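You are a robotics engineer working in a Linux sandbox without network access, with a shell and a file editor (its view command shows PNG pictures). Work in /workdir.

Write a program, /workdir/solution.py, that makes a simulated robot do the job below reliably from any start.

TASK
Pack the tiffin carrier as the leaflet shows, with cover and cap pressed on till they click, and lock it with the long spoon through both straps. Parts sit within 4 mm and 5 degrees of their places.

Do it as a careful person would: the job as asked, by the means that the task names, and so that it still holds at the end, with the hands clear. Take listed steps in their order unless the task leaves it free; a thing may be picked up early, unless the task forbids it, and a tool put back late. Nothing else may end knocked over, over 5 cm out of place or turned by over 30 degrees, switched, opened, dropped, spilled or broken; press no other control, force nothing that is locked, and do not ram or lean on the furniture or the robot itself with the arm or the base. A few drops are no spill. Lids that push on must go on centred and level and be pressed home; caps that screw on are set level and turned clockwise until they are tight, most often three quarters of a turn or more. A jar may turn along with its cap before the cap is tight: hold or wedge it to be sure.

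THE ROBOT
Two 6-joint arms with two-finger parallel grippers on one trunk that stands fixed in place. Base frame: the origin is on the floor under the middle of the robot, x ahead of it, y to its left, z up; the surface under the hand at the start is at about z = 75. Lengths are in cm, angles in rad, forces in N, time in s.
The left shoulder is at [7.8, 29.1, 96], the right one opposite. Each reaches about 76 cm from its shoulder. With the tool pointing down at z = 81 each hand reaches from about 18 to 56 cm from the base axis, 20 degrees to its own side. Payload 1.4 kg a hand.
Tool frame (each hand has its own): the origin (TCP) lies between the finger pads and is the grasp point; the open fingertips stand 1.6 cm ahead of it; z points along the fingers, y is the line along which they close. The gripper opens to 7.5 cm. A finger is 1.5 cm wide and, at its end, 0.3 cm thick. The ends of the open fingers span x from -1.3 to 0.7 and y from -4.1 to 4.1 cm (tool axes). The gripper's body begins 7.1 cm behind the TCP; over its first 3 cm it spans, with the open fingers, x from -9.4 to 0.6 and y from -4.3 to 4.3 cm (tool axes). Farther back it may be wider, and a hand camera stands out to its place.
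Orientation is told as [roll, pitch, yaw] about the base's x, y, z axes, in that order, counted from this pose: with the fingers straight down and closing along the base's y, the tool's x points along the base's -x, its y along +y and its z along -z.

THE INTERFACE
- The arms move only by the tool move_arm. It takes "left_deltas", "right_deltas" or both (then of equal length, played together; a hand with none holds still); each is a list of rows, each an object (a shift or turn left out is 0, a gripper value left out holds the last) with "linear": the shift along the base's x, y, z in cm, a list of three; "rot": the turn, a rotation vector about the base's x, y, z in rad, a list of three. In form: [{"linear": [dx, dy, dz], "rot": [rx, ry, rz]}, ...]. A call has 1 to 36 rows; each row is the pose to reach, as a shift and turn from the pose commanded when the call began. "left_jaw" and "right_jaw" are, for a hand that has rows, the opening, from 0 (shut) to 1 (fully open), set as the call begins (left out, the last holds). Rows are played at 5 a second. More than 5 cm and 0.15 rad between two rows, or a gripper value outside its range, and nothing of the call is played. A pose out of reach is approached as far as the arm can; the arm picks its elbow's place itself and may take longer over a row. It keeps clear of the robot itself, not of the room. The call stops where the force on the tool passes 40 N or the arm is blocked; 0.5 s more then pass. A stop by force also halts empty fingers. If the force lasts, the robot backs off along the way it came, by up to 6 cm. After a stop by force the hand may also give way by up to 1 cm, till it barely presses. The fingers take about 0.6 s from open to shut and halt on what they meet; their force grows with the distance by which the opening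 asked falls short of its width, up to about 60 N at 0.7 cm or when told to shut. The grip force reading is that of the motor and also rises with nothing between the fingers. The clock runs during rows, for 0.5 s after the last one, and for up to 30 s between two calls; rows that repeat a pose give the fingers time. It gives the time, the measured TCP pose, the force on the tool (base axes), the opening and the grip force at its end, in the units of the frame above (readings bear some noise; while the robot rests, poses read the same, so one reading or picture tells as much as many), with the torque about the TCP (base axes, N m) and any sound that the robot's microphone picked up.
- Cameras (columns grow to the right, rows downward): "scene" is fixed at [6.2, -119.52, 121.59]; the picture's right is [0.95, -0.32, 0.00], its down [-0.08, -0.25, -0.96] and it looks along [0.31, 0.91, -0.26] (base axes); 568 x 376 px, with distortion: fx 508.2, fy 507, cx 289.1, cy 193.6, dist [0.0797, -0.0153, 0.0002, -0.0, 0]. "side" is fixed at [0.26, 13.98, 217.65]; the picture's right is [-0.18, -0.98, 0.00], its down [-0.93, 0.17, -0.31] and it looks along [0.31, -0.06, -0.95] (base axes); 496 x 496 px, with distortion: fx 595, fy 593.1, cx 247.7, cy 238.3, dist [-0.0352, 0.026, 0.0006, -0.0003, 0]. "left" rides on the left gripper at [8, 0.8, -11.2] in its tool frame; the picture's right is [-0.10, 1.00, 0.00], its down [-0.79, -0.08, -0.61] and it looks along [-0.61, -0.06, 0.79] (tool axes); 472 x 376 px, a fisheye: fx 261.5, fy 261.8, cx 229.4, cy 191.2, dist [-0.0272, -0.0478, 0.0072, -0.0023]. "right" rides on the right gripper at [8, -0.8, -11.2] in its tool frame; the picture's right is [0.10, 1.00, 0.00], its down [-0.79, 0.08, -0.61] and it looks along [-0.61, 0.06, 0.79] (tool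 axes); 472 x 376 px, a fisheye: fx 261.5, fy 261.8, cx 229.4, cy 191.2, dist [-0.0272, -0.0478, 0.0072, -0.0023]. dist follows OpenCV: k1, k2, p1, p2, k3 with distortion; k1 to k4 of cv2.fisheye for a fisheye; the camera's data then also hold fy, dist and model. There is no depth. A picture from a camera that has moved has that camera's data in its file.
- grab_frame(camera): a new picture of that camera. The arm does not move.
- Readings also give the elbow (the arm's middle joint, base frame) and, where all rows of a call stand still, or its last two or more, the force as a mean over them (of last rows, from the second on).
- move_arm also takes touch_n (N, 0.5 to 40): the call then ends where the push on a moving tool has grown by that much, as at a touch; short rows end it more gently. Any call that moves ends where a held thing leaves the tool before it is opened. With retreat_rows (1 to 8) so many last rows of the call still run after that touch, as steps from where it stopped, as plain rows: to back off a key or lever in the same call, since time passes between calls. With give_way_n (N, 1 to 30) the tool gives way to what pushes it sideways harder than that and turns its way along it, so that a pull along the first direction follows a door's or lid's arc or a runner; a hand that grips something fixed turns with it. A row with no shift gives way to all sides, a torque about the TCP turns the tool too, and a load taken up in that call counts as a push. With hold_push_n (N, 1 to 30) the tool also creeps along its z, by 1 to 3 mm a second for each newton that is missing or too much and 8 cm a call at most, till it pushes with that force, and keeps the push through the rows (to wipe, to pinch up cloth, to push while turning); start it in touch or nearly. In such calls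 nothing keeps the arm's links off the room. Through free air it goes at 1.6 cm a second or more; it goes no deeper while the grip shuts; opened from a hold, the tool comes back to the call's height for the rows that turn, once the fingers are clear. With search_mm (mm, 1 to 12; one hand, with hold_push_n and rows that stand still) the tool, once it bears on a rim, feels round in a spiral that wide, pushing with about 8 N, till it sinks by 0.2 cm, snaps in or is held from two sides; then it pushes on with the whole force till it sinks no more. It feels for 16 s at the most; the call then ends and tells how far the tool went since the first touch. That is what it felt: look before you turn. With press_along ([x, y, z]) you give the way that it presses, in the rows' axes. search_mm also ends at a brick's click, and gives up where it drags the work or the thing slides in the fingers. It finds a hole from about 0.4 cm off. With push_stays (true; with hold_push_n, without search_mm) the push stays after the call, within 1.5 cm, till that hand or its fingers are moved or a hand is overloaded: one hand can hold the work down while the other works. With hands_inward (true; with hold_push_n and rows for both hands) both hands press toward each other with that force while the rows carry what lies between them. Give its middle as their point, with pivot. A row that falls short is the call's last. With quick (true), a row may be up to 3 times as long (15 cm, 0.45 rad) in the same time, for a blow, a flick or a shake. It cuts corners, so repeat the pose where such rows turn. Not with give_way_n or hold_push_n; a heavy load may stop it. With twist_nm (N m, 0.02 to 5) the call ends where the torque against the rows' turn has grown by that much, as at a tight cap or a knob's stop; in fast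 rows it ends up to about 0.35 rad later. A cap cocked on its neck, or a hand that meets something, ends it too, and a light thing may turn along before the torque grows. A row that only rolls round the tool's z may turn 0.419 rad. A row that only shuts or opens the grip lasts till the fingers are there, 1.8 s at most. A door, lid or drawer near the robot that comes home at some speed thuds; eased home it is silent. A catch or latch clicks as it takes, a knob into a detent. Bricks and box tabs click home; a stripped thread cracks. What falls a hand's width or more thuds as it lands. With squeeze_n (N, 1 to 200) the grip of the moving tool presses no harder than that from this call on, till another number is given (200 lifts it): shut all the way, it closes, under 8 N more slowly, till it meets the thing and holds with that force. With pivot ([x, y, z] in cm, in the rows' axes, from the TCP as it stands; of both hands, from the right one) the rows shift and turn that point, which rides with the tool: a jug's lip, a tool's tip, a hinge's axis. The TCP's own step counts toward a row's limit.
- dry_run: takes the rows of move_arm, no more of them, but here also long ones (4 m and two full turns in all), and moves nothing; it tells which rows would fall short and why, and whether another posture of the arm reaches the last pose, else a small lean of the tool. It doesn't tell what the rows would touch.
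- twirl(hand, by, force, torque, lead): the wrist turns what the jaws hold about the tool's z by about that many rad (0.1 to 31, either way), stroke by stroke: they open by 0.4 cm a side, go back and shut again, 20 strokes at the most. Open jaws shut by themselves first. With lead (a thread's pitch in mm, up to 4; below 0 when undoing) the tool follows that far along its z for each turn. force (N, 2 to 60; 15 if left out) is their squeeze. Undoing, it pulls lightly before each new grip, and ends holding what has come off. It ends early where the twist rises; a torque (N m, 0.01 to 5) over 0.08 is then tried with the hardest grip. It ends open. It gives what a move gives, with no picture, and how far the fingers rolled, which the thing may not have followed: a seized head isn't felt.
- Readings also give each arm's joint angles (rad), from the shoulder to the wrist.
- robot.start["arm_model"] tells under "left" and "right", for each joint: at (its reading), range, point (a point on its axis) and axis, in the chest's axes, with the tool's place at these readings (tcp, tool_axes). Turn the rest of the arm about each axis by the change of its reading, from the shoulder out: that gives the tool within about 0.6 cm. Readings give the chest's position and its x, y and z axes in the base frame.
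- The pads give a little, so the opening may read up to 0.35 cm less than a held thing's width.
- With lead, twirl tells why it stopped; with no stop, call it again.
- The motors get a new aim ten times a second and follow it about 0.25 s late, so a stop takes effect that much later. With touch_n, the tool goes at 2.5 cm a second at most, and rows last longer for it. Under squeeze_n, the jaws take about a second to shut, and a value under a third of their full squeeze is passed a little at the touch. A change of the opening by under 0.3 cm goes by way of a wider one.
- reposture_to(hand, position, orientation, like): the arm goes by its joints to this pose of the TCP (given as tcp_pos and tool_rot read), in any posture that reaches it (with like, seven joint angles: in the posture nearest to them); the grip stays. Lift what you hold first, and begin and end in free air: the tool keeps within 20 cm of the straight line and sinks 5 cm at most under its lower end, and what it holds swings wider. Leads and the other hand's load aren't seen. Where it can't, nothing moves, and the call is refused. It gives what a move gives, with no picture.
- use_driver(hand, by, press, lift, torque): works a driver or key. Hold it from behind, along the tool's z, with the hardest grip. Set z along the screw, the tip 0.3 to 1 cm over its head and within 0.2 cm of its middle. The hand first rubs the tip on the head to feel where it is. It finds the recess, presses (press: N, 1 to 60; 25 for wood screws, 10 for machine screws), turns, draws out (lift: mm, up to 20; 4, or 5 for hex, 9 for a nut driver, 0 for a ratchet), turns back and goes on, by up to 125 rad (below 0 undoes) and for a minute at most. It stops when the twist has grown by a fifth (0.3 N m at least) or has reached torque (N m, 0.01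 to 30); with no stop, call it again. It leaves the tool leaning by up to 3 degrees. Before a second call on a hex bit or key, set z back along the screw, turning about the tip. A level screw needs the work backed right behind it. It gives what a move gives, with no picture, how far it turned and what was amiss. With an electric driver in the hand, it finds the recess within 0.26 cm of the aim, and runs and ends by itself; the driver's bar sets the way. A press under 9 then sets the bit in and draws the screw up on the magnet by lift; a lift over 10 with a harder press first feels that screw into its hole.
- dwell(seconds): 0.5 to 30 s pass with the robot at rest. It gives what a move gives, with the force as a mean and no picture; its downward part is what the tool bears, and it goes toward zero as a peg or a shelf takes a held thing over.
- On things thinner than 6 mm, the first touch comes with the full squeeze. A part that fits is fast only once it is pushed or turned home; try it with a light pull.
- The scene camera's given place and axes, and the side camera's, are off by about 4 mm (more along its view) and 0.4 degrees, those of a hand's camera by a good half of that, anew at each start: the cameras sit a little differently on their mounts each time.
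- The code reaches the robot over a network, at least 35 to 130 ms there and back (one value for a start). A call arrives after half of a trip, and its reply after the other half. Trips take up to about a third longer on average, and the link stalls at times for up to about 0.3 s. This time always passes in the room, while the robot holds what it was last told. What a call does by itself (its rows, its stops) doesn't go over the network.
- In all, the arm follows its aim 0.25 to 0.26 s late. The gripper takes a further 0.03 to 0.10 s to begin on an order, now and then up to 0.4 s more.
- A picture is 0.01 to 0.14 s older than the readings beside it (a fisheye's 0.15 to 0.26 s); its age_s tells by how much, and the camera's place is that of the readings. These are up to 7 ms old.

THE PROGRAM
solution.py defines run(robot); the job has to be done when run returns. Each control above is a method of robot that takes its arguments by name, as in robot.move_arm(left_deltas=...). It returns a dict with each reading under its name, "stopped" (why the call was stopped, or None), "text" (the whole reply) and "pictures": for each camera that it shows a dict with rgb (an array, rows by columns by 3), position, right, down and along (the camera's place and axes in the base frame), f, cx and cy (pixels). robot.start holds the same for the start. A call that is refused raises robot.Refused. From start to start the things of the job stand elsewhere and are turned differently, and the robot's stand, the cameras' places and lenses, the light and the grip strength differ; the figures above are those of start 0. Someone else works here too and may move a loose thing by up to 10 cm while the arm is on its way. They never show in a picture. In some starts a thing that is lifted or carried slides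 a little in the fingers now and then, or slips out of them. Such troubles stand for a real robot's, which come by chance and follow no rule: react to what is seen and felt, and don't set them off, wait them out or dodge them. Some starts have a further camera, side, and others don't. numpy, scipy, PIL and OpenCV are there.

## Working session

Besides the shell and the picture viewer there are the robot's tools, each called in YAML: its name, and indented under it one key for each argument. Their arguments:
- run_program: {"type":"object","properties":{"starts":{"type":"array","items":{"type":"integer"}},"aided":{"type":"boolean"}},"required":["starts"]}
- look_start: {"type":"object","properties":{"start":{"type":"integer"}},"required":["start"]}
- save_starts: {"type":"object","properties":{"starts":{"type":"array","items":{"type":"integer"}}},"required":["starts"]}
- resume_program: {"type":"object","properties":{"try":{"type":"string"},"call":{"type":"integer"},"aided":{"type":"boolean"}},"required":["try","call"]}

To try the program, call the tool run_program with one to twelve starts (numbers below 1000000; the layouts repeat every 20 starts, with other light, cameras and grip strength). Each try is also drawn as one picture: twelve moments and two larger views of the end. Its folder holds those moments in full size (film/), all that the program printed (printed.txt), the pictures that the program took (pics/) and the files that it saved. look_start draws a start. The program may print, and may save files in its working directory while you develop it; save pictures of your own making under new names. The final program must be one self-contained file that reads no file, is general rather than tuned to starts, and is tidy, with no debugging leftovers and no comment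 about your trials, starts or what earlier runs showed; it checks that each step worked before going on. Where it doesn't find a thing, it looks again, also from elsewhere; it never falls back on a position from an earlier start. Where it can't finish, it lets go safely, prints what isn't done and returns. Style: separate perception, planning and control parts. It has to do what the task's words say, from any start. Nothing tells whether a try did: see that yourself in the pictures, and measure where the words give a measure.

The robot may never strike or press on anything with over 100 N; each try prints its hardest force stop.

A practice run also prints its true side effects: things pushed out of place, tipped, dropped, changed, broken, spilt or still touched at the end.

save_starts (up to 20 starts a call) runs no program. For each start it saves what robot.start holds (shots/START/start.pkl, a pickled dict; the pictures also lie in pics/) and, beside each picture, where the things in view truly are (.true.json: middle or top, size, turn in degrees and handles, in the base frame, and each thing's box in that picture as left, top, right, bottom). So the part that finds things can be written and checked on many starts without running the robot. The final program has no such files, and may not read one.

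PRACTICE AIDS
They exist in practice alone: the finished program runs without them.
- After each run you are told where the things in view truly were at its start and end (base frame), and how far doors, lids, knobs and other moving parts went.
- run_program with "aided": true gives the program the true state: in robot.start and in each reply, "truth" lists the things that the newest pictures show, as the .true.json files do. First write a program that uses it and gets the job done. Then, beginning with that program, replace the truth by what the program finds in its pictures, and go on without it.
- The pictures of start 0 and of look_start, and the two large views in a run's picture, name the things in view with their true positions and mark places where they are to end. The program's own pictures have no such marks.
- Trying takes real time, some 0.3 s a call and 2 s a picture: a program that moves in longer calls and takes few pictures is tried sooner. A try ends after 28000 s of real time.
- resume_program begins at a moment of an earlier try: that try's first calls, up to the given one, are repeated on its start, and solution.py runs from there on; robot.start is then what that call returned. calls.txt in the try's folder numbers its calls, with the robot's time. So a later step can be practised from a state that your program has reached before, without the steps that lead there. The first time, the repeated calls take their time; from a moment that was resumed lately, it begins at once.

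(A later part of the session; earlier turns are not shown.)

```bash
cd /workdir; cat src/l_rig.py src/m_watch.py
```

```text
# ======================================================================================
# Control 2: moving the hands to true poses in the room, and looking.
# ======================================================================================

class Trouble(Exception):
    """A step did not go as planned and has to be taken up afresh."""


class Rig:
    SUBSETS = [list(joints) for count in (1, 2, 3, 4, 6) for joints in itertools.combinations(range(6), count)]

    def __init__(self, robot):
        self.robot = robot
        self.arms = {hand: Arm(robot, hand) for hand in HANDS}
        mounts = {hand: inverse(arm.kinematics.tool(arm.joints)) @ Picture(hand, robot.start['pictures'][hand]).given
                  for hand, arm in self.arms.items()}
        self.world = World({hand: arm.kinematics for hand, arm in self.arms.items()}, mounts, self.postures())
        self.planner = Planner(self.world)

    def postures(self):
        return {hand: arm.posture() for hand, arm in self.arms.items()}

    def sync(self):
        self.world.assume(self.postures())

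    def look(self, hand):
        picture = Picture(hand, self.robot.grab_frame(camera=hand)['pictures'][hand])
        arm = self.arms[hand]
        arm.joints = arm.kinematics.solve(picture.given @ inverse(self.world.mounts[hand]))
        self.sync()
        return View(picture, self.postures())

    def _links(self, hand, tools):
        """The joint angles, with their play but without the other errors, that bring the tool to true poses."""
        world, arm = self.world, self.arms[hand]
        joints = self.planner.joints(hand, tools)
        first, last = (world.joint_error(hand, Posture(at, np.zeros(6), 0, arm.load)) for at in (arm.joints, joints[-1]))
        return joints - first - np.linspace(0, 1, len(joints))[:, None] * (last - first)

    def _follow(self, hand, links, **options):
        stopped = self.arms[hand].follow(links, self.world.errors[hand][World.PLAY], **options)
        self.sync()
        return stopped

    def play(self, hand, tools, speed, **options):
        """Moves through poses, the first of them the present one, at a speed in cm a row; returns why it stopped, or None."""
        links = self._links(hand, tools)
        effort = np.maximum(np.linalg.norm(np.diff(tools[:, :3, 3], axis=0), axis=1), 40 * np.linalg.norm(np.diff(links, axis=0), axis=1))
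        way = np.append(0, np.cumsum(effort + 1e-9))
        parts = int(way[-1] / speed / 27) + 1
        rows = int(way[-1] / speed / parts) + 4
        pace = np.minimum(np.minimum(np.arange(rows) + 1, np.arange(rows)[::-1] + 1), 4)
        for part in range(parts):
            at = (part + np.cumsum(pace) / pace.sum()) * way[-1] / parts
            stopped = self._follow(hand, np.stack([np.interp(at, way, column) for column in links.T], -1), **options)
            if stopped:
                return stopped
        return None

    def line(self, hand, target, speed=1.5, **options):
        start = self.world.pose(hand)
        return self.play(hand, np.array([blend(start, target, s) for s in np.linspace(0, 1, 12)]), speed, **options)

    def go(self, hand, target, speed=1.5, **options):
        stopped = self.line(hand, target, speed, **options)
        if stopped:
            raise Trouble(stopped)

    def sweep(self, hand, target):
        """Moves high above everything, where no route is needed."""
        start, end = (self.planner.joints(hand, tool) for tool in (self.world.pose(hand), target))
        self.play(hand, self.world.stand(hand) @ self.world.kinematics[hand].tool(np.linspace(start, end, 12)), 3.2)

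    def steady(self, hand):
        if self.arms[hand].astray:
            self.arms[hand].recall()
            self.sync()

    def rehearse(self, *moves):
        """Asks the robot whether its arms would get through some moves (hand, poses), one after the other; bars the pose where not."""
        commands, steps, count = {hand: [arm.command] for hand, arm in self.arms.items()}, [], Arm.MOST_ROWS // len(moves)
        for mover, tools in moves:
            tools = tools[np.linspace(0, len(tools) - 1, count).astype(int)]
            steps += [(mover, tool) for tool in tools]
            for hand in HANDS:
                commands[hand] += list(self._links(hand, tools)) if hand == mover else commands[hand][-1:] * count
        try:
            text = self.robot.dry_run(**{hand + '_deltas': self.arms[hand].rows(commands[hand][1:]) for hand, _ in moves})['text']
        except self.robot.Refused:
            return True
        rows = [int(row) for row in re.findall(r'fall short: row (\d+)', text)]
        if rows and 'other arm' not in text:
            self.planner.barred.append(steps[min(rows) - 1])
        elif rows:
            self.planner.barred.append(steps[min(min(rows), count) - 1])
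        return not rows

    def plan(self, hand, target, opening=0.0, *further):
        """A route to a pose, if there is one that the robot can follow and that leaves room for some further moves."""
        self.steady(hand)
        for _ in range(4):
            tools = self.planner.route(hand, target, max(self.arms[hand].opening, opening))
            if tools is None or self.rehearse((hand, tools), *further):
                return tools
            if any(self.planner.room(mover, poses).min() < 0 for mover, poses in ((hand, target), *further)):
                break
        return None

    def drive(self, hand, tools, opening=None):
        stopped = self.play(hand, tools, 2.2 if self.arms[hand].load else 3.2, opening=opening)
        if stopped:
            if 'held thing' not in stopped:
                self.planner.barred.append((hand, self.world.pose(hand)))
            raise Trouble(stopped)

    def travel(self, hand, target, opening=None, *further):
        tools = self.plan(hand, target, opening or 0.0, *further)
        if tools is None:
            self.planner.barred.append((hand, target))
            raise Trouble('no clear way for the %s hand' % hand)
        self.drive(hand, tools, opening)

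    def grip(self, hand, opening, **options):
        stopped = self.arms[hand].grip(opening, **options)
        self.sync()
        return stopped

    def press(self, hand, force, point):
        stopped = self.arms[hand].press(force, point)
        self.sync()
        return stopped

    def offset(self, hand, target, focus):
        """The twist, at a pose that rides with the tool, that is still missing to a target."""
        return twist_between(self.world.pose(hand) @ focus, target @ focus)

    def trim(self, hand, target, focus, tolerances, onward, tries=10):
        """Sticking joints can't creep: backs off those that matter and brings them up again, from the side that suits the way onward.
        Tells whether the hand had to move."""
        arm, world = self.arms[hand], self.world
        for attempt in range(tries + 1):
            miss = self.offset(hand, target, focus) / tolerances
            jacobian = arm.kinematics.jacobian(arm.joints)
            coming = np.linalg.solve(jacobian, np.append(world.pose(hand)[:3, :3].T @ onward, np.zeros(3)))
            slopes = adjoint(inverse(focus)) @ jacobian / np.array(tolerances)[:, None]
            best, steps = miss @ miss, None
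            if best < 1 + 0.3 * attempt or attempt == tries:
                break
            for subset in self.SUBSETS:
                part = slopes[:, subset]
                step = np.linalg.solve(part.T @ part + np.eye(len(subset)) / 0.05 ** 2, part.T @ miss)
                cost = np.square(miss - part @ step).sum() + 0.3 * np.square(part * Friction.SCATTER[subset]).sum()
                if cost < best:
                    best, steps = cost, np.zeros(6)
                    steps[subset] = step
            if steps is None:
                break
            sides = np.where(np.abs(coming) > 0.004, np.sign(coming), np.where(np.abs(steps) > 0.009, np.sign(steps), arm.side + (arm.side == 0)))
            goal = arm.joints + world.errors[hand][World.PLAY] * arm.side + steps
            back = np.where(steps == 0, 0, np.where(steps * sides > 0.009, steps, 0.011 * sides))
            stopped = self._follow(hand, [goal - share * back for share in (1, 1, 0.6, 0.3, 0)])
            if stopped:
                raise Trouble(stopped)
        return attempt > 0


# ======================================================================================
# Control 3: keeping track of the things.
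# ======================================================================================

SURVEY = [(24, 46, 103, 0.2, 0.12), (36, 38, 102, 0.0, 0.5), (26, 20, 103, 0.1, 0.1), (35, 10, 102, -0.15, 0.5), (27, 6, 102, -0.6, 0.15)]
HIDDEN = -1.0
SEARCH_ORDER = BOARDS + ('lid', 'cap', 'dal', 'rice', 'bread', 'cover', 'pot', 'frame', 'spoon')


def survey_pose(hand, x, y, z, yaw, lean):
    side = 1 if hand == 'left' else -1
    return pose((x, side * y, z), tool_axes(side * yaw, lean))


class Watch:
    def __init__(self, rig):
        self.rig, self.world, self.planner, self.finder = rig, rig.world, rig.planner, Finder(rig.world)
        self.lost, self.surveys = set(), 0

    def park(self, hand):
        target = survey_pose(hand, *SURVEY[0])
        if np.linalg.norm((self.world.pose(hand) - target)[:3, 3]) > 5:
            self.rig.travel(hand, target)

    def survey(self):
        """Views of the whole work place from high above it, each time from a little elsewhere."""
        views, shift = [], (0, 3, -3)[self.surveys % 3]
        self.surveys += 1
        self.rig.sweep('right', survey_pose('right', *SURVEY[0]))
        for hand, stops in (('left', SURVEY[::-1]), ('right', SURVEY)):
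            for x, y, z, yaw, lean in stops:
                self.rig.sweep(hand, survey_pose(hand, x + shift, y, z, yaw, lean + 0.03 * shift))
                views.append(self.rig.look(hand))
        return views

    def discover(self):
        views = []
        for _ in range(3):
            views += self.survey()
            for name in SEARCH_ORDER:
                if name not in self.world.local and not self.finder.find(name, views) and name in BOARDS:
                    break
            if len(self.world.local) == len(SEARCH_ORDER):
                self.planner.fixtures = apply(self.world.pose('spoon'), SPOON_RESTS)
                return
            self.rig.sweep('right', survey_pose('right', *SURVEY[0]))
        raise Trouble('not found: ' + ', '.join(name for name in SEARCH_ORDER if name not in self.world.local))

    def track(self, view, name):
        """Fits a thing, after the top tier if it is the frame, where it is expected or near there if that is plainly better.
        Returns the agreement of each part."""
        tiers = [part for part in EARED if self.world.parent[part] == name and part not in self.lost]
        parts, best = tiers[-1:] + [name], None
        for size in (0, 0.25, 0.8):
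            trial = self.world.copy()
            trial.shake(name, size)
            fits = [take_in(trial, view, part, GOOD) for part in parts]
            count = sum(fit.count for fit in fits if fit)
            value = sum(agreement(fit) * fit.count for fit in fits if fit) / max(count, 1)
            if best is None or (value > max(best[0], 0.68) and count > 0.7 * best[1]):
                best = value + 0.06 + 4 / max(count, 1), count, trial, fits
            if best[0] > (0.88 if tiers else 0.94) or self.world.parent[name] not in (None, *HANDS):
                break
        self.world.adopt(best[2])
        return {part: agreement(fit) if fit else HIDDEN for part, fit in zip(parts, best[3])}

    def observe(self, view, names):
        """Follows the named things closely and the others as far as they agree; returns the agreements of the named ones."""
        world, agreements = self.world, {}
        for name in names:
            if name not in agreements:
                agreements = {**self.track(view, name), **agreements}
        for name in [name for name in world.local if name not in agreements and name not in self.lost]:
            fit = take_in(world, view, name, 0.7)
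            if fit and fit.share() < 0.4 and fit.count > 60 and world.parent[name] is None and name not in BOARDS + ('frame',):
                if not self.finder.find(name, [view], world.pose(name)[:3, 3], 0.3):
                    self.lost.add(name)
        return [agreements[name] for name in names]

    def glance(self, hands, *names):
        """Looks with these hands; returns the best agreement of each named thing."""
        return dict(zip(names, np.max([self.observe(self.rig.look(hand), names) for hand in hands], 0)))

    def views_of(self, point, distance, count, taken=()):
        """Views of a point from different sides, one after the other, by the nearer free hand first."""
        free = [hand for hand in HANDS if not self.world.children(hand)]
        for hand in sorted(free, key=lambda h: np.linalg.norm(self.world.kinematics[h].base - point)):
            if other_hand(hand) in free:
                self.park(other_hand(hand))
            for tool in self.planner.viewpoints(hand, point, distance, count, taken):
                route = self.rig.plan(hand, tool)
                if route is not None:
                    self.rig.drive(hand, route)
                    yield self.rig.look(hand)

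    def locate(self, name):
        """Looks for a thing that is not where it was: around there, then wherever it seems to be, and all over. Tells whether it was found."""
        world, views = self.world, []
        place = point = world.pose(name)[:3, 3]
        for attempt in range(6):
            high = name == 'frame' or self.finder.in_carrier(name, point)
            for view in self.views_of(np.append(point[:2], TABLE + 6 * high), 34 if name == 'frame' else 26, 2, views):
                views.append(view)
                self.observe(view, [])
                if len(views) > 1:
                    evidence, found = self.finder.search(name, views, point, dropped=True)
                    if evidence > SURE:
                        world.adopt(found)
                        return True
                    if evidence > LIKELY and np.linalg.norm((found.pose(name)[:3, 3] - point)[:2]) > 5:
                        break
            if attempt == 2 and not world.held():
                for hand in HANDS:
                    self.park(hand)
                views += self.survey()
            evidence, found = max((self.finder.search(name, views, near, dropped=True) for near in (place, None)), key=lambda result: result[0])
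            point = found.pose(name)[:3, 3] if evidence > LIKELY else place + 10 * turn(Z * 2.1 * attempt)[0]
        if evidence > LIKELY:
            world.adopt(found)
        return evidence > LIKELY

    def catch_up(self):
        """Finds the lost things again, the frame first; the loose ones can wait while a hand is full."""
        for name in sorted(self.lost, key=lambda name: name != 'frame'):
            if name == 'frame' or not self.world.held():
                if not self.locate(name):
                    raise Trouble('the %s was not found' % name)
                self.lost.discard(name)
                if name != 'frame' and self.world.pose(name)[2, 3] > TABLE + 0.1 and self.finder.in_carrier(name, self.world.pose(name)[:3, 3]):
                    self.world.attach(name, SEATS[name][0])
```

```bash
cd /workdir; cat src/n_fitting.py src/o_handling.py src/p_job.py
```

```text
# ======================================================================================
# Control 4: bringing a held part to its seat, by sight.
# ======================================================================================

class Fitting:
    STRIDE, SHORT, DEEP, TRIES = 3.5, 0.5, 0.9, 6
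    FORCES = (7, 13, 20, 27)

    def __init__(self, watch, transfer):
        self.watch, self.rig, self.world = watch, watch.rig, watch.world
        self.name, self.hand, self.base = transfer.name, transfer.hand, SEATS[transfer.name][0]
        self.seat = inverse(self.world.pose(self.base)) @ transfer.goal
        self.way, self.length = unit(run_up(self.name)), float(np.linalg.norm(run_up(self.name)))
        self.eyes, self.allowance = [self.hand], np.zeros(3)

    def aim(self, distance):
        """The tool's pose that has the part this far before its seat."""
        return self.world.pose(self.base) @ self.seat @ pose(self.way * distance + self.allowance) @ inverse(self.world.local[self.name])

    def stroke(self, start, end):
        return np.array([self.aim(distance) for distance in np.linspace(start, end, 18)])

    def misses(self, points):
        """How far some points of the part are from their places."""
        return apply(inverse(self.world.pose(self.base) @ self.seat) @ self.world.pose(self.name), points) - points

    def ahead(self, points=np.zeros((1, 3))):
        return float((self.misses(points) @ self.way).max())

    def on_the_way(self):
        miss = self.misses(np.zeros(3))
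        return np.linalg.norm(miss - self.ahead() * self.way) < 1.5 and -1 < self.ahead() < self.length

    def look(self):
        seen = self.watch.glance(self.eyes, *dict.fromkeys((self.name, 'frame', self.base)))
        if HIDDEN < seen[self.name] <= GOOD:
            raise Trouble('the %s is not seen in the hand' % self.name)
        return max(seen['frame'], seen[self.base]) > GOOD

    def move(self, distance, speed=0.6):
        touching = distance < gates_of(self.name)[0][0]
        stopped = self.rig.line(self.hand, self.aim(distance), speed, free=not touching)
        if stopped:
            raise Trouble(stopped)
        if touching:
            self.world.shake('frame', 0.04)
            self.world.shake(self.name, 0.04)
        self.look()

    def advance(self, distance):
        for step in np.linspace(self.ahead(), distance, int(abs(self.ahead() - distance) / self.STRIDE) + 2)[1:]:
            self.move(step)
            if self.ahead() > step + 1.0:
                raise Trouble('the %s is held up' % self.name)

    def pass_gate(self, gate, points):
        """Lines up before a narrow place and goes in; backs off and lines up again if the part is held up."""
        if self.ahead(points) < gate - 0.35:
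            return
        if self.name == 'spoon':
            tolerances = (0.3, 0.1, 0.05, 0.06, 0.02, 0.02)
        else:
            tolerances = (0.06, 0.06, 0.3, 0.025, 0.025, 0.5) if self.name in ROUND else (0.05, 0.15, 0.3, 0.03, 0.02, 0.03)
        for _ in range(self.TRIES):
            self.advance(gate + self.SHORT)
            for _ in range(3):
                focus = self.world.local[self.name] @ pose(points.mean(0))
                onward = -(self.world.pose(self.name)[:3, :3] @ self.way)
                if not self.rig.trim(self.hand, self.aim(gate + self.SHORT), focus, tolerances, onward):
                    break
                self.look()
            self.move(max(gate - self.DEEP, -0.3), 0.35)
            if self.ahead(points) < gate - 0.35:
                self.allowance = np.zeros(3)
                return
            miss = self.misses(points).mean(0)
            self.allowance = np.clip(self.allowance - (0.7 * miss + 0.04 * np.sign(miss)) * (1 - np.abs(self.way)), -0.2, 0.2)
        raise Trouble('the %s does not go in' % self.name)

    def press(self):
        """Presses ever harder till the part clicks, then eases off."""
        arm, centre = self.rig.arms[self.hand], self.world.local[self.name][:3, 3]
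        for force in self.FORCES:
            if arm.clicked or self.rig.press(self.hand, force, centre):
                break
        if not arm.astray:
            self.rig.press(self.hand, 1.0, centre)
        if not arm.clicked:
            raise Trouble('the %s did not click' % self.name)

    def bring_in(self):
        rig, arm = self.rig, self.rig.arms[self.hand]
        if not self.on_the_way():
            self.watch.park(other_hand(self.hand))
            rig.travel(self.hand, self.aim(self.length), None, (self.hand, self.stroke(self.length, 0)))
            self.world.shake(self.name, 0.08)
            self.world.shake('frame', 0.04)
        if self.name == 'spoon':
            self.post_lookout()
        if not self.look():
            self.watch.lost.add('frame')
            raise Trouble('the carrier is not where it was')
        arm.clicked = False
        for gate, points in gates_of(self.name):
            self.pass_gate(gate, points)
        if self.ahead() > 1.0:
            self.advance(0.6)
        if self.name == 'spoon':
            for _ in range(self.TRIES):
                if abs(self.ahead()) > 0.12:
                    self.move(0, 0.35)
            return
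        arm.bear(0.0)
        self.move(-0.3, 0.35)
        if self.ahead() > 0.35:
            raise Trouble('the %s does not go home' % self.name)
        if self.name in PRESSED:
            self.press()

    def withdraw(self):
        if self.on_the_way():
            self.rig.go(self.hand, self.world.pose(self.hand) @ self.world.local[self.name] @ pose(self.way * (self.length - self.ahead()))
                        @ inverse(self.world.local[self.name]), 0.6, free=False)

    def post_lookout(self):
        """Has the other hand's camera watch the slots from the side."""
        world, planner, other = self.world, self.rig.planner, other_hand(self.hand)
        seat = world.pose(self.base) @ self.seat
        swept = np.vstack([planner.arm_points(self.hand) - seat[:3, 0] * gone for gone in np.linspace(0, self.ahead(), 4)])
        for _ in range(3):
            for tool in planner.viewpoints(other, seat[:3, 3], 21, 2, (), seat[:3, 0], swept):
                swerved = pose(2.0 * unit((tool - self.aim(0))[:3, 3])) @ self.stroke(self.ahead(), -1.5)
                route = self.rig.plan(other, tool, 0.0, (self.hand, swerved))
                if route is not None:
                    self.rig.drive(other, route)
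                    self.eyes = [other, self.hand]
                    return


# ======================================================================================
# Control 5: taking things up and putting them down.
# ======================================================================================

class Handling:
    def __init__(self, watch):
        self.watch, self.rig, self.world, self.planner = watch, watch.rig, watch.world, watch.planner
        self.fitting, self.clicked, self.put_down = None, set(), set()

    def confirm(self, hand, name):
        self.world.shake(name, 0.08)
        if self.watch.glance([hand], name)[name] <= GOOD:
            self.watch.lost.add(name)
            raise Trouble('the %s is not where it was' % name)
        if self.world.parent[name] is None:
            self.world.settle(name)

    def holds(self, hand, name):
        width = width_of(name, inverse(self.world.pose(name)) @ self.world.pose(hand))
        return max(0.4 * width, width - 1.0) < self.rig.arms[hand].opening < width + 0.6

    def is_home(self, name):
        """Whether a part was last seen at its seat, and clicked if it has to."""
        if self.world.parent[name] != SEATS[name][0] or name in self.watch.lost or (name in PRESSED and name not in self.clicked):
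            return False
        shift, turned = seat_error(name, self.world.local[name])
        return name in PRESSED or (shift < 0.36 and turned < 0.075)

    def sink(self, hand, tool, beyond, free):
        """Lowers the open fingers to a pose, aiming some way beyond it, and further if they stay short of it."""
        for further in (0, 0.2, 0.4):
            self.rig.go(hand, shifted(tool, -Z * (beyond + further)), 0.5, free=free and not further)
            short = (self.world.pose(hand) - tool)[2, 3]
            if short < 0.12:
                break
        if short > 0.5:
            raise Trouble('the fingers are held up')

    def pick(self, transfer):
        rig, world, name, hand, grip = self.rig, self.world, transfer.name, transfer.hand, transfer.grip

        def above(height):
            return shifted(world.pose(name) @ grip, Z * height)
        self.watch.park(other_hand(hand))
        clear = apply(world.pose(name), cloud_of(name))[:, 2].max() - apply(above(0), (0.7, 0, 1.6))[2] + 0.8
        top, odd = max(self.planner.lift(name), clear + 1), transfer.goal is None
        rig.travel(hand, above(top), width_of(name, grip) + transfer.spare, (hand, np.array([above(top), above(top / 2), above(0)])))
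        self.confirm(hand, name)
        for height in np.linspace(top, clear, int((top - clear) / 5.5) + 2)[1:]:
            rig.go(hand, above(height))
            self.confirm(hand, name)
        rig.trim(hand, above(clear), np.eye(4), (0.15, 0.1, 0.3, 0.03, 0.03, 0.02), -Z)
        rig.go(hand, above(0.9), 0.8, free=not odd)
        feeling = name == 'spoon' or (odd and width_of(name, grip) > CAP_HEIGHT)
        self.sink(hand, above(0), 0.4 if feeling else 0.1 * (name == 'cap'), free=not feeling)
        rig.grip(hand, 0)
        if not self.holds(hand, name):
            self.watch.lost.add(name)
            raise Trouble('the fingers missed the %s' % name)
        rise = (1.2 if name == 'frame' else 2.5) if world.parent[name] is None else odd * top
        world.attach(name, hand)
        world.shake(name, 0.5 if odd else 0.15)
        rig.arms[hand].bear(MASSES[name], apply(world.local[name], Z))
        if rise:
            rig.go(hand, shifted(world.pose(hand), Z * rise), 0.8, free=not odd)
        if self.watch.glance([hand], name)[name] <= GOOD:
            raise Trouble('the %s is not seen in the hand' % name)

    def release(self, hand, name, parent):
        rig, world = self.rig, self.world
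        world.attach(name, parent)
        rig.arms[hand].bear(0.0)
        rig.grip(hand, max(rig.arms[hand].opening, WIDTHS[name] - 0.3) + RELEASE_SPARE, squeeze_n=Arm.FULL_SQUEEZE)
        world.shake(name, 0.1)

    def set_down(self, transfer):
        rig, world, name, hand = self.rig, self.world, transfer.name, transfer.hand

        def above(height):
            return shifted(transfer.goal, Z * height) @ inverse(world.local[name])
        self.watch.park(other_hand(hand))
        rig.travel(hand, above(1.5))
        self.watch.glance([hand], name)
        if free_room(name, transfer.goal[None], self.planner.obstacles())[0] < 0.5:
            raise Trouble('the spot for the %s is no longer free' % name)
        ground = -self.planner.footroom(hand, above(0)) if name == 'spoon' else 0.0
        rig.go(hand, above(ground + 0.3), 0.5)
        rig.arms[hand].bear(0.0)
        rig.go(hand, above(ground - 0.3), 0.4, free=False)
        if name in ROLLING and unsteadiness(name, tilt_of(transfer.goal)) > 4.5:
            self.swivel(hand, name)
        if self.planner.held_amiss(name):
            self.watch.lost.add(name)
        self.release(hand, name, None)
        self.put_down.add(name)
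        aslant = tilt_of(transfer.goal) > 0.01
        if aslant or name == 'spoon':
            world.lower(name, 0.3)
        if aslant:
            self.watch.lost.add(name)
            rig.go(hand, world.pose(hand) @ pose(-2.5 * Z), 0.6)
        rig.go(hand, shifted(world.pose(hand), Z * Planner.HOVER))
        if not aslant:
            self.confirm(hand, name)

    def swivel(self, hand, name):
        """Drags a lightly held part's lowest edge over the table, so that the part turns toward upright between the fingers."""
        place = self.world.pose(name)
        way = -unit(place[:3, 2] * (1, 1, 0)) * RADII[name] * (tilt_of(place) - 0.4)
        self.rig.line(hand, shifted(self.world.pose(hand), way - 1.3 * Z), 0.25, free=False, squeeze_n=4)

    def leave_here(self, name):
        """Brings a held thing over the table, lowers it till it touches something, and lets go of it."""
        rig, world, hand = self.rig, self.world, self.world.parent[name]
        short = world.before_boards(spines(name, world.pose(name)[None])).max()
        if short > 0:
            rig.go(hand, shifted(world.pose(hand), X * short), 0.5, touch_n=10)
        rig.line(hand, shifted(world.pose(hand), -Z * self.planner.footroom(hand, world.pose(hand))), 0.5, free=False, touch_n=5)
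        self.release(hand, name, None)

    def seat(self, transfer):
        self.fitting = Fitting(self.watch, transfer)
        self.fitting.bring_in()
        self.leave_seated()

    def leave_seated(self):
        """Lets go of a part at its seat, draws the hand away and looks how the part sits."""
        fitting, self.fitting = self.fitting, None
        name, hand = fitting.name, fitting.hand
        if self.rig.arms[hand].clicked:
            self.clicked.add(name)
        self.release(hand, name, fitting.base)
        seen = self.watch.glance(fitting.eyes, name, 'frame')[name]
        self.rig.go(hand, shifted(self.world.pose(hand), Z * self.planner.lift(name)), 1.0)
        if max(seen, self.watch.glance(fitting.eyes, name, 'frame')[name]) <= GOOD:
            self.watch.lost.add(name)

    def recover(self):
        """After a trouble: finds out what the hands still hold, and gets them up into free air."""
        rig, world = self.rig, self.world
        for hand in HANDS:
            rig.steady(hand)
            for name in world.children(hand):
                rig.grip(hand, 0)
                if not self.holds(hand, name):
                    rig.arms[hand].bear(0.0)
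                    world.lower(name, 3.0)
                    self.watch.lost.add(name)
        fitting = self.fitting
        if fitting and world.parent[fitting.name] == fitting.hand:
            if fitting.name in PRESSED and rig.arms[fitting.hand].clicked:
                self.leave_seated()
            else:
                fitting.withdraw()
        self.fitting = None
        for hand in HANDS:
            if not world.children(hand):
                rig.grip(hand, max(rig.arms[hand].opening, 1.5))
                rise = self.planner.headroom(hand)
                if rise > 0:
                    rig.go(hand, shifted(world.pose(hand), Z * rise), 1.0)


# ======================================================================================
# The job.
# ======================================================================================

class Job:
    MOST_TROUBLES, MOST_ROUNDS = 12, 36

    def __init__(self, robot):
        self.rig = Rig(robot)
        self.world, self.planner, self.watch = self.rig.world, self.rig.planner, Watch(self.rig)
        self.hands = Handling(self.watch)
        self.todo, self.transfer = list(ORDER), None

    def run(self):
        try:
            self.watch.discover()
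            self.persist(self.place_frame)
            while self.todo:
                self.persist(self.pack, self.todo[0])
                del self.todo[0]
            self.persist(self.inspect)
        except Exception as trouble:
            print('Stopped:', trouble)
            self.let_go()
        print('Not done: ' + ', '.join(self.todo) if self.todo else 'The carrier is packed and locked.')

    def persist(self, step, *arguments):
        """Repeats a step till it reports that its aim is met, clearing up after each trouble."""
        troubled, troubles, self.planner.barred = False, 0, []
        for _ in range(self.MOST_ROUNDS):
            try:
                if troubled:
                    self.hands.recover()
                    troubled = False
                self.watch.catch_up()
                if step(*arguments):
                    return
            except Trouble as trouble:
                troubled, troubles = True, troubles + 1
                if troubles > self.MOST_TROUBLES:
                    raise
                print('Taking it up again:', trouble)
                if self.transfer:
                    self.planner.failed.append(self.transfer)
                    self.transfer = None
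        raise Trouble('too many attempts')

    def carry_out(self, transfer):
        self.transfer = transfer
        if transfer is None:
            raise Trouble('no way to go on was found')
        if self.world.parent[transfer.name] not in HANDS:
            self.hands.pick(transfer)
            if transfer.final or transfer.goal is None:
                return
        if transfer.final:
            self.hands.seat(transfer)
        else:
            self.hands.set_down(transfer)
        self.transfer = None

    def place_frame(self):
        """Gets the frame to a place where all parts can be brought to it."""
        if self.transfer is None and 'frame' in self.hands.put_down and self.planner.stands_level('frame'):
            return True
        transfer = self.planner.toward_station()
        if transfer is None and self.world.parent['frame'] is None:
            return True
        self.carry_out(transfer)
        return False

    def pack(self, name):
        if self.hands.is_home(name):
            return True
        transfer = self.planner.toward_seat(name)
        if transfer is None:
            self.planner.barred = []
            self.watch.lost.update({name} - set(self.world.held()))
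        self.carry_out(transfer)
        return False

    def inspect(self):
        """A last look at the finished carrier, with the hands clear of it."""
        if not self.pack('spoon'):
            return False
        for view in self.watch.views_of(self.world.pose('lid')[:3, 3], 24, 1):
            self.watch.observe(view, ['frame', 'lid', 'spoon'])
        for hand in HANDS:
            self.watch.park(hand)
        self.todo = [name for name in ORDER if not self.hands.is_home(name)]
        return 'spoon' not in self.todo

    def let_go(self):
        """Puts down whatever is held and takes both hands away."""
        for attempt in range(5):
            try:
                self.hands.recover()
                for name in self.world.held():
                    transfer = self.planner.to_spot(name) if attempt < 3 else None
                    if transfer is None:
                        self.hands.leave_here(name)
                        self.hands.recover()
                    else:
                        self.carry_out(transfer)
                for hand in HANDS:
                    self.watch.park(hand)
                return
            except Trouble as trouble:
                print('While letting go:', trouble)


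def run(robot):
    Job(robot).run()
```

```bash
cd /workdir/tmp; cat dev.py; cat x5.py; cat x4.py; cat s7.py; cat harness.py | head -150
```

```text
import sys,glob,pickle,json,time,os
_src=''.join(open(f).read() for f in sorted(glob.glob('/workdir/src/*.py')))
open('/workdir/tmp/_all.py','w').write(_src)
exec(compile(_src,'/workdir/tmp/_all.py','exec'))
np.set_printoptions(precision=2,suppress=True,linewidth=170)
NAMES={'carrier frame':'frame','dal tin':'dal','rice tin':'rice','bread tin':'bread','carrier lid':'lid','dal cover':'cover','pot cap':'cap','pickle pot':'pot','locking spoon':'spoon','first tiffin board':'board1','second tiffin board':'board2'}
def true_poses(things):
    out={}
    for t in things:
        n=NAMES.get(t['name'])
        if n is None: continue
        c=np.array(t['centre'],float)
        if n.startswith('board'): c[2]=75
        elif n=='spoon': c[2]=76.95
        else: c[2]-=t['size'][2]/2
        out[n]=(upright(c,np.radians(t['yaw'])),t.get('tilt',0))
    return out
def truth_of(start):
    th=[]
    for f in glob.glob(f'/workdir/shots/{start%20}/pics/*.true.json'): th+=json.load(open(f))['things']
    d=true_poses(th)
    if start%20==9: d['board1']=(upright([50.8,11,75],-np.pi/2),0)
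    return d
def draw(pic,fits,k=3,crop=False,flip=True,size=None):
    im=cv2.resize(np.clip(pic.raw*1.15,0,255).astype(np.uint8),None,fx=k,fy=k,interpolation=cv2.INTER_CUBIC); A=[]
    for f in fits:
        if f is None: continue
        px=pic.project(apply(f.relative,f.scan.edges.points)); A.append(px)
        for p,h in zip(px,f.hits):
            cv2.circle(im,tuple(int(v) for v in np.rint(((p+.5)*k-.5)*8)),8 if k<5 else 10,(0,255,0) if h>0.5 else (255,0,0),-1,cv2.LINE_AA,3)
    if crop and A:
        A=np.vstack(A); c=(A.min(0)+A.max(0))/2; h=(A.max(0)-A.min(0)).max()/2+8
        lo=np.maximum(((c-h)*k).astype(int),0); hi=((c+h)*k).astype(int); im=im[lo[1]:hi[1],lo[0]:hi[0]]
    if size: s=size/max(im.shape[:2]); im=cv2.resize(im,None,fx=s,fy=s,interpolation=cv2.INTER_AREA)
    return im[::-1,::-1].copy() if flip and pic.fisheye else im
def grid(ims,n,path='/workdir/tmp/a.jpg'):
    ims=list(ims)
    h=max(i.shape[0] for i in ims); w=max(i.shape[1] for i in ims)
    ims=[np.pad(i,((0,h-i.shape[0]),(0,w-i.shape[1]),(0,0))) for i in ims]
    while len(ims)%n: ims.append(np.zeros_like(ims[0]))
    cv2.imwrite(path,np.vstack([np.hstack(ims[i:i+n]) for i in range(0,len(ims),n)])[:,:,::-1],[cv2.IMWRITE_JPEG_QUALITY,92])
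def label(im,t):
    im=np.ascontiguousarray(im); cv2.putText(im,t,(4,16),0,0.5,(0,0,0),3); cv2.putText(im,t,(4,16),0,0.5,(255,255,0),1); return im
def read_tool(r,h): return pose(r[h+'_tcp_pos'],Rotation.from_euler('xyz',r[h+'_tool_rot']).as_matrix()@TOOL_DOWN)
def survey_data(st,run='01[01]'):
    S,log=pickle.load(open(glob.glob(f'/workdir/runs/{run}_start{st}/log.pkl')[0],'rb'))
    K={h:Kinematics(S,h) for h in HANDS}
    mounts={h:inverse(read_tool(S,h))@Picture(h,S['pictures'][h]).given for h in HANDS}
    views=[]
    for h,p,q,side,op,oq in log:
        pic=Picture(h,p); o='left' if h=='right' else 'right'
        qq=K[h].solve(pic.given@inverse(mounts[h]))
        v=View(pic,{h:Posture(qq,side,op),o:Posture(oq,np.zeros(6),7.5)}); v.q=q; views.append(v)
    return World(K,mounts,views[0].postures),views
def load_pic(path):
    d=json.load(open(path[:-4]+'.json')); d['rgb']=cv2.imread(path)[:,:,::-1]; return Picture(path[:-4].split('_')[-1],d)
def run_views(run,count=10):
    """fresh world and survey views of a harness run"""
    import harness
    job,_=pickle.load(open(sorted(glob.glob(f'/workdir/runs/{run}/ck/*.pkl'))[0],'rb')); K,mounts=job.world.kinematics,job.world.mounts
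    po={h:Posture(K[h].solve(survey_pose(h,*SURVEY[0])),np.zeros(6),7.5) for h in HANDS}; views=[]
    for f in [f for f in sorted(glob.glob(f'/workdir/runs/{run}/pics/*.png')) if '/000_' not in f][:count]:
        pic=load_pic(f); h=pic.camera; q=K[h].solve(pic.given@inverse(mounts[h]))
        po=dict(po); po[h]=Posture(q,np.sign(q-po[h].joints),7.5); views.append(View(pic,po))
    return World(K,mounts,views[0].postures),views
def pic_path(run,call):
    grabs=[int(l.split()[0]) for l in open(f'/workdir/runs/{run}/calls.txt') if 'grab_frame' in l]
    fs=[f for f in sorted(glob.glob(f'/workdir/runs/{run}/pics/*.png')) if '/000_' not in f]
    return fs[len(fs)-len(grabs)+grabs.index(call)]
def later_views(run,ck,calls):
    """the job at a checkpoint and views of later grab calls"""
    import harness
    job,_=pickle.load(open(f'/workdir/runs/{run}/ck/%03d.pkl'%ck,'rb')); W=job.world; K,mounts=W.kinematics,W.mounts; views=[]
    for n in W.held(): W.lower(n,3.0)
    lines={int(l.split()[0]):l for l in open(f'/workdir/runs/{run}/calls.log') if l.split() and l.split()[0].isdigit() and l.split()[1]=='move'}
    last={h:W.postures[h].joints for h in HANDS}
    for c in calls:
        pic=load_pic(pic_path(run,c)); h=pic.camera; q=K[h].solve(pic.given@inverse(mounts[h]))
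        po={k:Posture(K[k].solve(survey_pose(k,*SURVEY[0])),np.zeros(6),7.5) for k in HANDS}
        op=float(re.findall(r'\] ([\d.]+) ',lines[max(k for k in lines if k<c)])[-1])
        po[h]=Posture(q,np.sign(q-last[h]),op); last[h]=q; views.append(View(pic,po))
    return job,views
def dbg_views(run,ck,calls):
    import harness
    job,_=pickle.load(open(f'/workdir/runs/{run}/ck/%03d.pkl'%ck,'rb')); views=[]
    for n in job.world.held(): job.world.lower(n,3.0)
    for c in calls:
        h,data,fits,poses,C,things,po=pickle.load(open(f'/workdir/runs/{run}/dbg/%03d.pkl'%c,'rb')); v=View(Picture(h,data),po); v.call=c; v.things=things; views.append(v)
    return job,views
from harness import *
run,ck,name=sys.argv[1],int(sys.argv[2]),sys.argv[3]; job,views=dbg_views(run,ck,list(map(int,sys.argv[4:]))); W=job.world; F=Finder(W); near=W.pose(name)[:3,3]
_t=Finder._test; _f=World.fit
def test(self,trial,name,top,view,relative,views):
    rec=[]
    def fit(w,v,n):
        f=_f(w,v,n); rec.append('%d:'%v.call+('-' if f is None else '%.2f/%.0f/%.2f/w%.0f'%(f.share(),f.surprise,f.likeness,f.scan.weight.sum()))); return f
    World.fit=fit; trial.assume(view.postures); P=trial.camera(view.hand)@relative; e=_t(self,trial,name,top,view,relative,views); World.fit=_f
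    print('%.2f'%e,apply(P,Z*HEIGHTS.get(name,0)/2),P[:3,2],' '.join(rec)); return e
Finder._test=test
print([(t['centre'],t.get('tilt'),t['yaw']) for t in views[0].things if NAMES.get(t['name'])==name]); F.search(name,views,near,True)
from dev import *
run=sys.argv[1]; tn=sys.argv[2]; ims=[]; size=int(os.environ.get('S',300)); r=float(os.environ.get('R',45))
for n in sys.argv[3:]:
    h,data,fits,poses,C,things,po=pickle.load(open(f'/workdir/runs/{run}/dbg/%03d.pkl'%int(n),'rb')); pic=Picture(h,data)
    t=[t for t in things if NAMES.get(t['name'])==tn][0]; c=pic.project(apply(inverse(C),t['centre'])); k=size/2/r
    M=np.array([[-k,0,size/2+k*c[0]],[0,-k,size/2+k*c[1]]])
    ims.append(label(cv2.warpAffine((np.clip(pic.raw/255*1.1,0,1)**0.8*255).astype(np.uint8),M,(size,size),flags=cv2.INTER_CUBIC),'%s %s tilt %s'%(n,h,t.get('tilt'))))
grid(ims,min(len(ims),int(os.environ.get('C',4))))
from harness import *
ims=[]
for run,ck,calls,name in [('030_start42',45,(53,56),'frame'),('030_start42',80,(89,92),'frame'),('030_start42',80,(53,56,89,92),'frame'),('030_start51',341,(348,351),'cap'),('027_start25',310,(320,323),'cap'),('027_start30',378,(388,391),'cap'),('027_start30',400,(406,409),'cap'),('025_start24',194,(200,202,204),'pot')]:
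    job,views=later_views(run,ck,calls); W=job.world; F=Finder(W); t=time.time()
    for near in (W.pose(name)[:3,3],None):
        ev,found=F.search(name,views,near,True)
        if found is None: print(run,'none'); continue
        P=found.pose(name); print(run,'near' if near is not None else 'all ','%.2f'%ev,P[:3,3],P[:3,2],'was',W.pose(name)[:3,3],'%.1fs'%(time.time()-t))
h,data,fits,poses,C,things,po=pickle.load(open('/workdir/runs/030_start42/dbg/056.pkl','rb'))
print([(t['name'],t['centre']) for t in things])
from dev import *
import dev, traceback
BUDGET=700
class Budget(BaseException): pass
class Spy:
    def __init__(s,robot,base=0):
        s.r=robot; s.n=s.base=base; s.start=robot.start; s.Refused=robot.Refused; s.truth={}; s.log=open('calls.log','a'); s.pics=0; s.things=None
    def __getattr__(s,k):
        f=getattr(s.r,k)
        def g(**kw):
            s.n+=1
            if s.n>s.base+BUDGET: raise Budget()
            r=f(**kw)
            if k=='dry_run':
                if 'short' in r['text']: print(s.n,'dry',list(kw),re.sub(r'(, \d+)+','',r['text'])[:130],file=s.log,flush=True)
                return r
            if r.get('truth'):
                tr=r['truth']; s.things=tr['things'] if isinstance(tr,dict) else tr; s.truth=true_poses(s.things)
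            if k=='grab_frame': s.pics+=1
            else:
                h='left' if 'left_deltas' in kw or kw.get('hand')=='left' else 'right'
                snd=[l for l in r['text'].split('\n') if l.strip() and not re.match(r'(time_s|(left|right)_[a-z_ ]*|chest [a-z]*|truth|\w+ joints allow.*of):',l)]+([r['stopped']] if r.get('stopped') else [])
                print(s.n,k[:4],h[0],len(kw.get(h+'_deltas',[])),{a:b for a,b in kw.items() if 'deltas' not in a and b is not None} or '',r[h+'_tcp_pos'],r[h+'_force'],r[h+'_opening'],np.array(r[h+'_joint angles'])[[0,1,3,4,5,6]] if snd else '',snd or '',file=s.log,flush=True)
            s.last=r
            return r
        return g
    def __reduce__(s): return (dict,())
SPY=None; JOB=None
def log(*a): print(*a,file=SPY.log if SPY else sys.stdout,flush=True)
_fit=World.fit; _obs=Watch.observe
def observe(self,view,names):
    fits={}; tried={}
    def rec(w,v,n):
        f=_fit(w,v,n)
        if f is not None and (n not in fits or agreement(f)>agreement(fits[n])+.08): fits[n]=f; tried[n]=tried.get(n,-1)+1
        return f
    World.fit=rec
    try: q=_obs(self,view,names)
    finally: World.fit=_fit
    W=self.world; s=''
    for n,f in fits.items(): s+=' %s%s %.2f/%d/%.0f'%(n,'*'*tried[n],f.share(),f.count,f.surprise)
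    log(SPY.n,'look',view.hand[0],s)
    os.makedirs('dbg',exist_ok=True)
    pickle.dump((view.hand,view.picture.data,{n:(f.relative,f.scan.edges.points,f.hits) for n,f in fits.items()},{n:W.pose(n) for n in list(W.local)+list(HANDS)},W.camera(view.hand),getattr(SPY,'things',None),view.postures),open('dbg/%03d.pkl'%SPY.n,'wb'))
    return q
Watch.observe=observe
_pi=Picture.__init__
def pinit(self,camera,data): _pi(self,camera,data); self.data=data
Picture.__init__=pinit
def after(cls,meth,fn):
    old=getattr(cls,meth)
    def new(self,*a,**k):
        r=old(self,*a,**k); fn(self,r,*a); return r
    setattr(cls,meth,new)
def before(cls,meth,fn):
    old=getattr(cls,meth)
    def new(self,*a,**k):
        fn(self,*a); return old(self,*a,**k)
    setattr(cls,meth,new)
def state(F,r=None):
    rel,sp=F.world.between(F.base,F.name); k=[1,1,1,100,100,100]
    log('      ',F.name,twist_between(F.seat,rel)*k,'sd',np.sqrt(np.diag(sp))*k,('tip',F.misses(SPOON_TIP*X)) if F.name=='spoon' else '')
after(Fitting,'look',state)
before(Handling,'pick',lambda J,t:log('== pick',t.name,t.hand,'%.1f'%t.cost,'final' if t.final else ('odd',t.spare,width_of(t.name,t.grip),(J.world.pose(t.name)@t.grip)[:3,2]) if t.goal is None else t.goal[:3,3]))
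after(Handling,'pick',lambda J,r,t:(log('   held',twist_between(inverse(t.grip),J.world.local[t.name])),checkpoint(JOB,t=t)))
after(Handling,'seat',lambda J,r,t:log('== seated',t.name,J.world.local[t.name][:3,3],'%.3f'%tilt_of(J.world.local[t.name]),SPY.truth.get(t.name,[np.eye(4)])[0][:3,3]-SPY.truth.get('frame',[np.eye(4)])[0][:3,3]))
after(Handling,'seat',lambda J,r,t:checkpoint(JOB))
before(Handling,'set_down',lambda J,t:log('== down',t.name,t.goal[:3,3],'tilt %.2f cost %.1f'%(tilt_of(t.goal),t.cost)))
after(Handling,'set_down',lambda J,r,t:checkpoint(JOB))
after(Watch,'discover',lambda J,r:checkpoint(JOB))
before(Handling,'recover',lambda J:checkpoint(JOB))
after(Finder,'find',lambda F,r,n,*a:log('== find',n,r,(F.world.pose(n)[:3,3],F.world.pose(n)[:3,2]) if r else '') if len(F.world.local)==11 or not r else None)
after(Watch,'locate',lambda F,r,n:log('== locate',n,r,F.world.pose(n)[:3,3],F.world.pose(n)[:3,2]))
after(Finder,'search',lambda F,r,n,*a:log('   search',n,'%.2f'%r[0],r[1] and (r[1].pose(n)[:3,3],r[1].pose(n)[:3,2])) if len(F.world.local)==11 else None)
after(Handling,'sink',lambda J,r,h,t,*a:log('   sunk',twist_between(t,J.world.pose(h))))
_ti=Trouble.__init__
def tinit(self,*a): _ti(self,*a); log('!! TROUBLE',*a)
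Trouble.__init__=tinit
def checkpoint(job,**extra):
    os.makedirs('ck',exist_ok=True); pickle.dump((job,extra),open('ck/%03d.pkl'%SPY.n,'wb')); log('[ck %d]'%SPY.n)
def begin(robot,resume=None):
    global SPY,JOB
    if resume is None:
        SPY=Spy(robot); JOB=Job(SPY); return JOB,{}
    run,n=resume; SPY=Spy(robot,n)
    job,extra=pickle.load(open('/workdir/runs/%s/ck/%03d.pkl'%(run,n),'rb')); job.rig.robot=SPY
    for a in job.rig.arms.values(): a.robot=SPY
    if not hasattr(job,'hands'):
        job.hands=Handling(job.watch); job.transfer=None; job.planner.__init__(job.world); job.todo=[n for n in ORDER if job.world.parent[n] in (None,)+HANDS]; job.hands.clicked={n for n in PRESSED if n not in job.todo}
    JOB=job; job.planner.__dict__.setdefault('failed',[]); job.watch.__dict__.setdefault('surveys',0)
    return job,extra
def go_on(job):
    job.watch.discover=lambda:None
    if any(a.astray for a in job.rig.arms.values()) or job.watch.lost: job.transfer=None; job.hands.recover()
    if len(job.todo)<len(ORDER) or job.world.parent['dal']: job.place_frame=lambda:True
    job.run()
_gs=lambda self:{k:v for k,v in self.__dict__.items() if k not in ('discover','place_frame')}
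Job.__getstate__=_gs; Watch.__getstate__=_gs
def spy(): return SPY
_lg=Job.let_go
def let_go(self): traceback.print_exc(file=SPY.log); _lg(self)
Job.let_go=let_go
_run=Job.run
def run_(self):
    try: _run(self)
    except Budget: print('BUDGET spent',self.todo)
Job.run=run_
```

```bash
cd /workdir/tmp; export OMP_NUM_THREADS=1 OPENBLAS_NUM_THREADS=1; grep -n "look" ../runs/035_start50/calls.log | head -40 | cut -c1-100; S=300 R=40 python x4.py 035_start50 pot 252 255 261 264; python x5.py 035_start50 248 pot 252 255 261 264
```

```text
7:215 look l  board1 0.96/48/0 cap 0.92/74/0
9:218 look l  board1 0.92/87/5 board2 0.93/50/1 lid 0.68/60/0 cap 0.96/75/0 dal 0.58/112/0 rice 0.62
15:222 look l  board1 0.92/25/0
18:225 look l  board1 0.95/53/1 board2 0.93/30/0 cap 0.96/75/1
23:228 look l  pot 0.79/40/1 board1 0.87/26/0
25:230 look l  pot 0.79/42/0 board1 0.94/29/1
34:238 look l  pot 0.74/24/0 board1 0.93/30/0 cap 0.89/20/0
40:242 look l  pot 0.77/25/1 board1 0.96/74/3
50:252 look l  board1 0.93/84/2 board2 0.92/50/1 cap 0.95/74/0 dal 0.77/118/5 rice 0.69/114/1 bread 
52:255 look l  board1 0.93/52/2 cap 0.93/73/0 frame 0.72/21/0
57:261 look r  board1 0.93/71/4 cap 0.96/77/1
60:264 look r  board1 0.95/107/7 cap 0.97/75/0 dal 0.74/58/1 rice 0.73/31/1 frame 0.83/63/0
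67:270 look l  board1 0.92/85/2 cap 0.95/75/1 dal 0.66/120/1 rice 0.57/98/1 bread 0.58/139/1 frame 0
71:274 look l  board1 0.96/65/1 cap 0.94/73/0
77:281 look r  board1 0.97/75/2 cap 0.97/76/1
80:284 look r  board1 0.97/72/1 cap 0.97/74/1
88:291 look l  board1 0.97/90/3 cap 0.93/40/0 dal 0.74/128/6 rice 0.85/106/3 bread 0.89/107/3 frame 
92:295 look l  board1 0.97/63/3 dal 0.56/90/1 rice 0.58/81/3 bread 0.58/119/1 frame 0.86/152/6 spoon
97:301 look r  board1 0.93/63/1 cap 0.97/78/1
100:304 look r  board1 0.96/98/4 dal 0.81/60/3 rice 0.89/60/3 bread 0.84/46/1 frame 0.89/65/1
119:333 look l  board1 0.97/89/4 board2 0.91/29/1 cap 0.95/62/1 dal 0.52/113/2 rice 0.63/110/0 bread
122:336 look l  board1 0.94/80/1 cap 0.96/75/1 frame 0.69/23/1
127:342 look r  board1 0.96/49/2 cap 0.96/76/1
130:345 look r  board1 0.97/112/6 cap 0.96/76/0
138:352 look l  board1 0.97/76/3 board2 0.90/38/1 lid 0.69/73/1 cap 0.96/76/1 dal 0.61/30/0 frame 0.
142:356 look l  board1 0.96/85/0 board2 0.96/46/1 cap 0.97/75/1 dal 0.85/53/1 rice 0.65/44/0 bread 0
148:363 look r  board1 0.95/94/1 cap 0.97/77/0
151:366 look r  board1 0.97/87/2 cap 0.97/77/0
158:372 look l  board1 0.94/44/3 board2 0.96/69/1 lid 0.66/56/1 dal 0.73/104/0 rice 0.77/68/1 bread 
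163:377 look l  board1 0.97/104/6 board2 0.94/32/1 cap 0.80/77/0 dal 0.67/142/3 rice 0.90/138/1 brea
168:383 look r  board1 0.97/96/1 cap 0.97/76/1 bread 0.93/48/5 frame 0.94/69/2
171:386 look r  board1 0.95/56/1 cap 0.97/75/1
183:394 look l  board1 0.94/84/1 board2 0.92/49/1 cap 0.95/74/0 dal 0.76/119/3 rice 0.67/114/0 bread
185:397 look l  board1 0.90/52/1 cap 0.94/74/0 frame 0.68/21/0
190:403 look r  board1 0.94/72/1 cap 0.97/77/0
193:406 look r  board1 0.96/106/2 cap 0.96/75/0 dal 0.82/54/1 rice 0.72/29/1 frame 0.82/67/1
200:412 look l  board1 0.93/85/1 cap 0.94/75/2 dal 0.66/119/1 rice 0.56/94/0 bread 0.57/139/0 frame 
203:415 look l  board1 0.95/69/1 cap 0.96/75/0
209:422 look r  board1 0.97/74/1 cap 0.97/75/1
212:425 look r  board1 0.96/79/5 cap 0.95/76/3
[([45.7, 14.1, 77.6], 90, 114.0)]
0.00 [44.   12.25 76.68] [0. 0. 1.] 261:0.32/4/0.43/w64
0.00 [41.9  13.86 76.67] [ 0. -0.  1.] 264:0.17/2/0.42/w64
0.00 [39.2   5.65 76.68] [0. 0. 1.] 261:0.21/0/0.51/w57
0.00 [47.6   1.   76.67] [ 0. -0.  1.] 252:0.30/3/0.41/w43
0.00 [44.9  13.56 76.67] [ 0. -0.  1.] 264:0.32/1/0.47/w65
0.00 [41.    2.5  76.67] [ 0. -0.  1.] 252:0.22/2/0.53/w64
0.00 [47.3   2.41 76.67] [0. 0. 1.] 255:0.26/8/0.34/w48
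0.00 [40.7  10.51 76.67] [0. 0. 1.] 255:0.15/0/0.48/w64
0.00 [54.4 -5.2 76.8] [-0.83 -0.56  0.  ] 255:-
0.00 [54.4 -5.2 76.8] [ 0.83  0.56 -0.  ] 255:-
0.10 [45.6 14.4 77.6] [-0.56  0.83  0.  ] 255:0.68/4/0.86/w19 252:0.52/1/0.75/w18 261:0.41/1/0.41/w21 264:0.54/5/0.65/w19
-0.42 [45.6 14.4 77.6] [ 0.56 -0.83 -0.  ] 255:0.64/11/0.86/w19 252:0.58/2/0.81/w18 261:0.15/2/0.45/w64 264:0.47/2/0.80/w19
-0.10 [36.4  2.4 76.8] [ 0.98 -0.2   0.  ] 252:0.63/4/1.00/w20 261:- 264:0.33/0/0.43/w20 255:0.12/1/0.93/w12
-0.56 [36.4  2.4 76.8] [-0.98  0.2  -0.  ] 252:0.68/4/1.00/w20 261:- 264:0.16/2/0.33/w64 255:0.10/1/0.82/w11
0.00 [47.2 13.2 77.6] [-0.56  0.83 -0.  ] 252:0.21/4/0.38/w64
0.00 [47.2 13.2 77.6] [ 0.56 -0.83  0.  ] 252:0.53/1/0.68/w20
-0.06 [32.  24.8 76.8] [-0.98  0.2   0.  ] 261:0.66/1/0.90/w19 264:0.34/5/0.88/w44 255:- 252:-
0.08 [32.  24.8 76.8] [ 0.98 -0.2  -0.  ] 261:0.67/1/0.90/w20 264:0.44/3/0.88/w15 252:- 255:-
   search pot 0.10 (array([45.74, 13.46, 76.89]), array([-0.35,  0.89, -0.3 ]))
```

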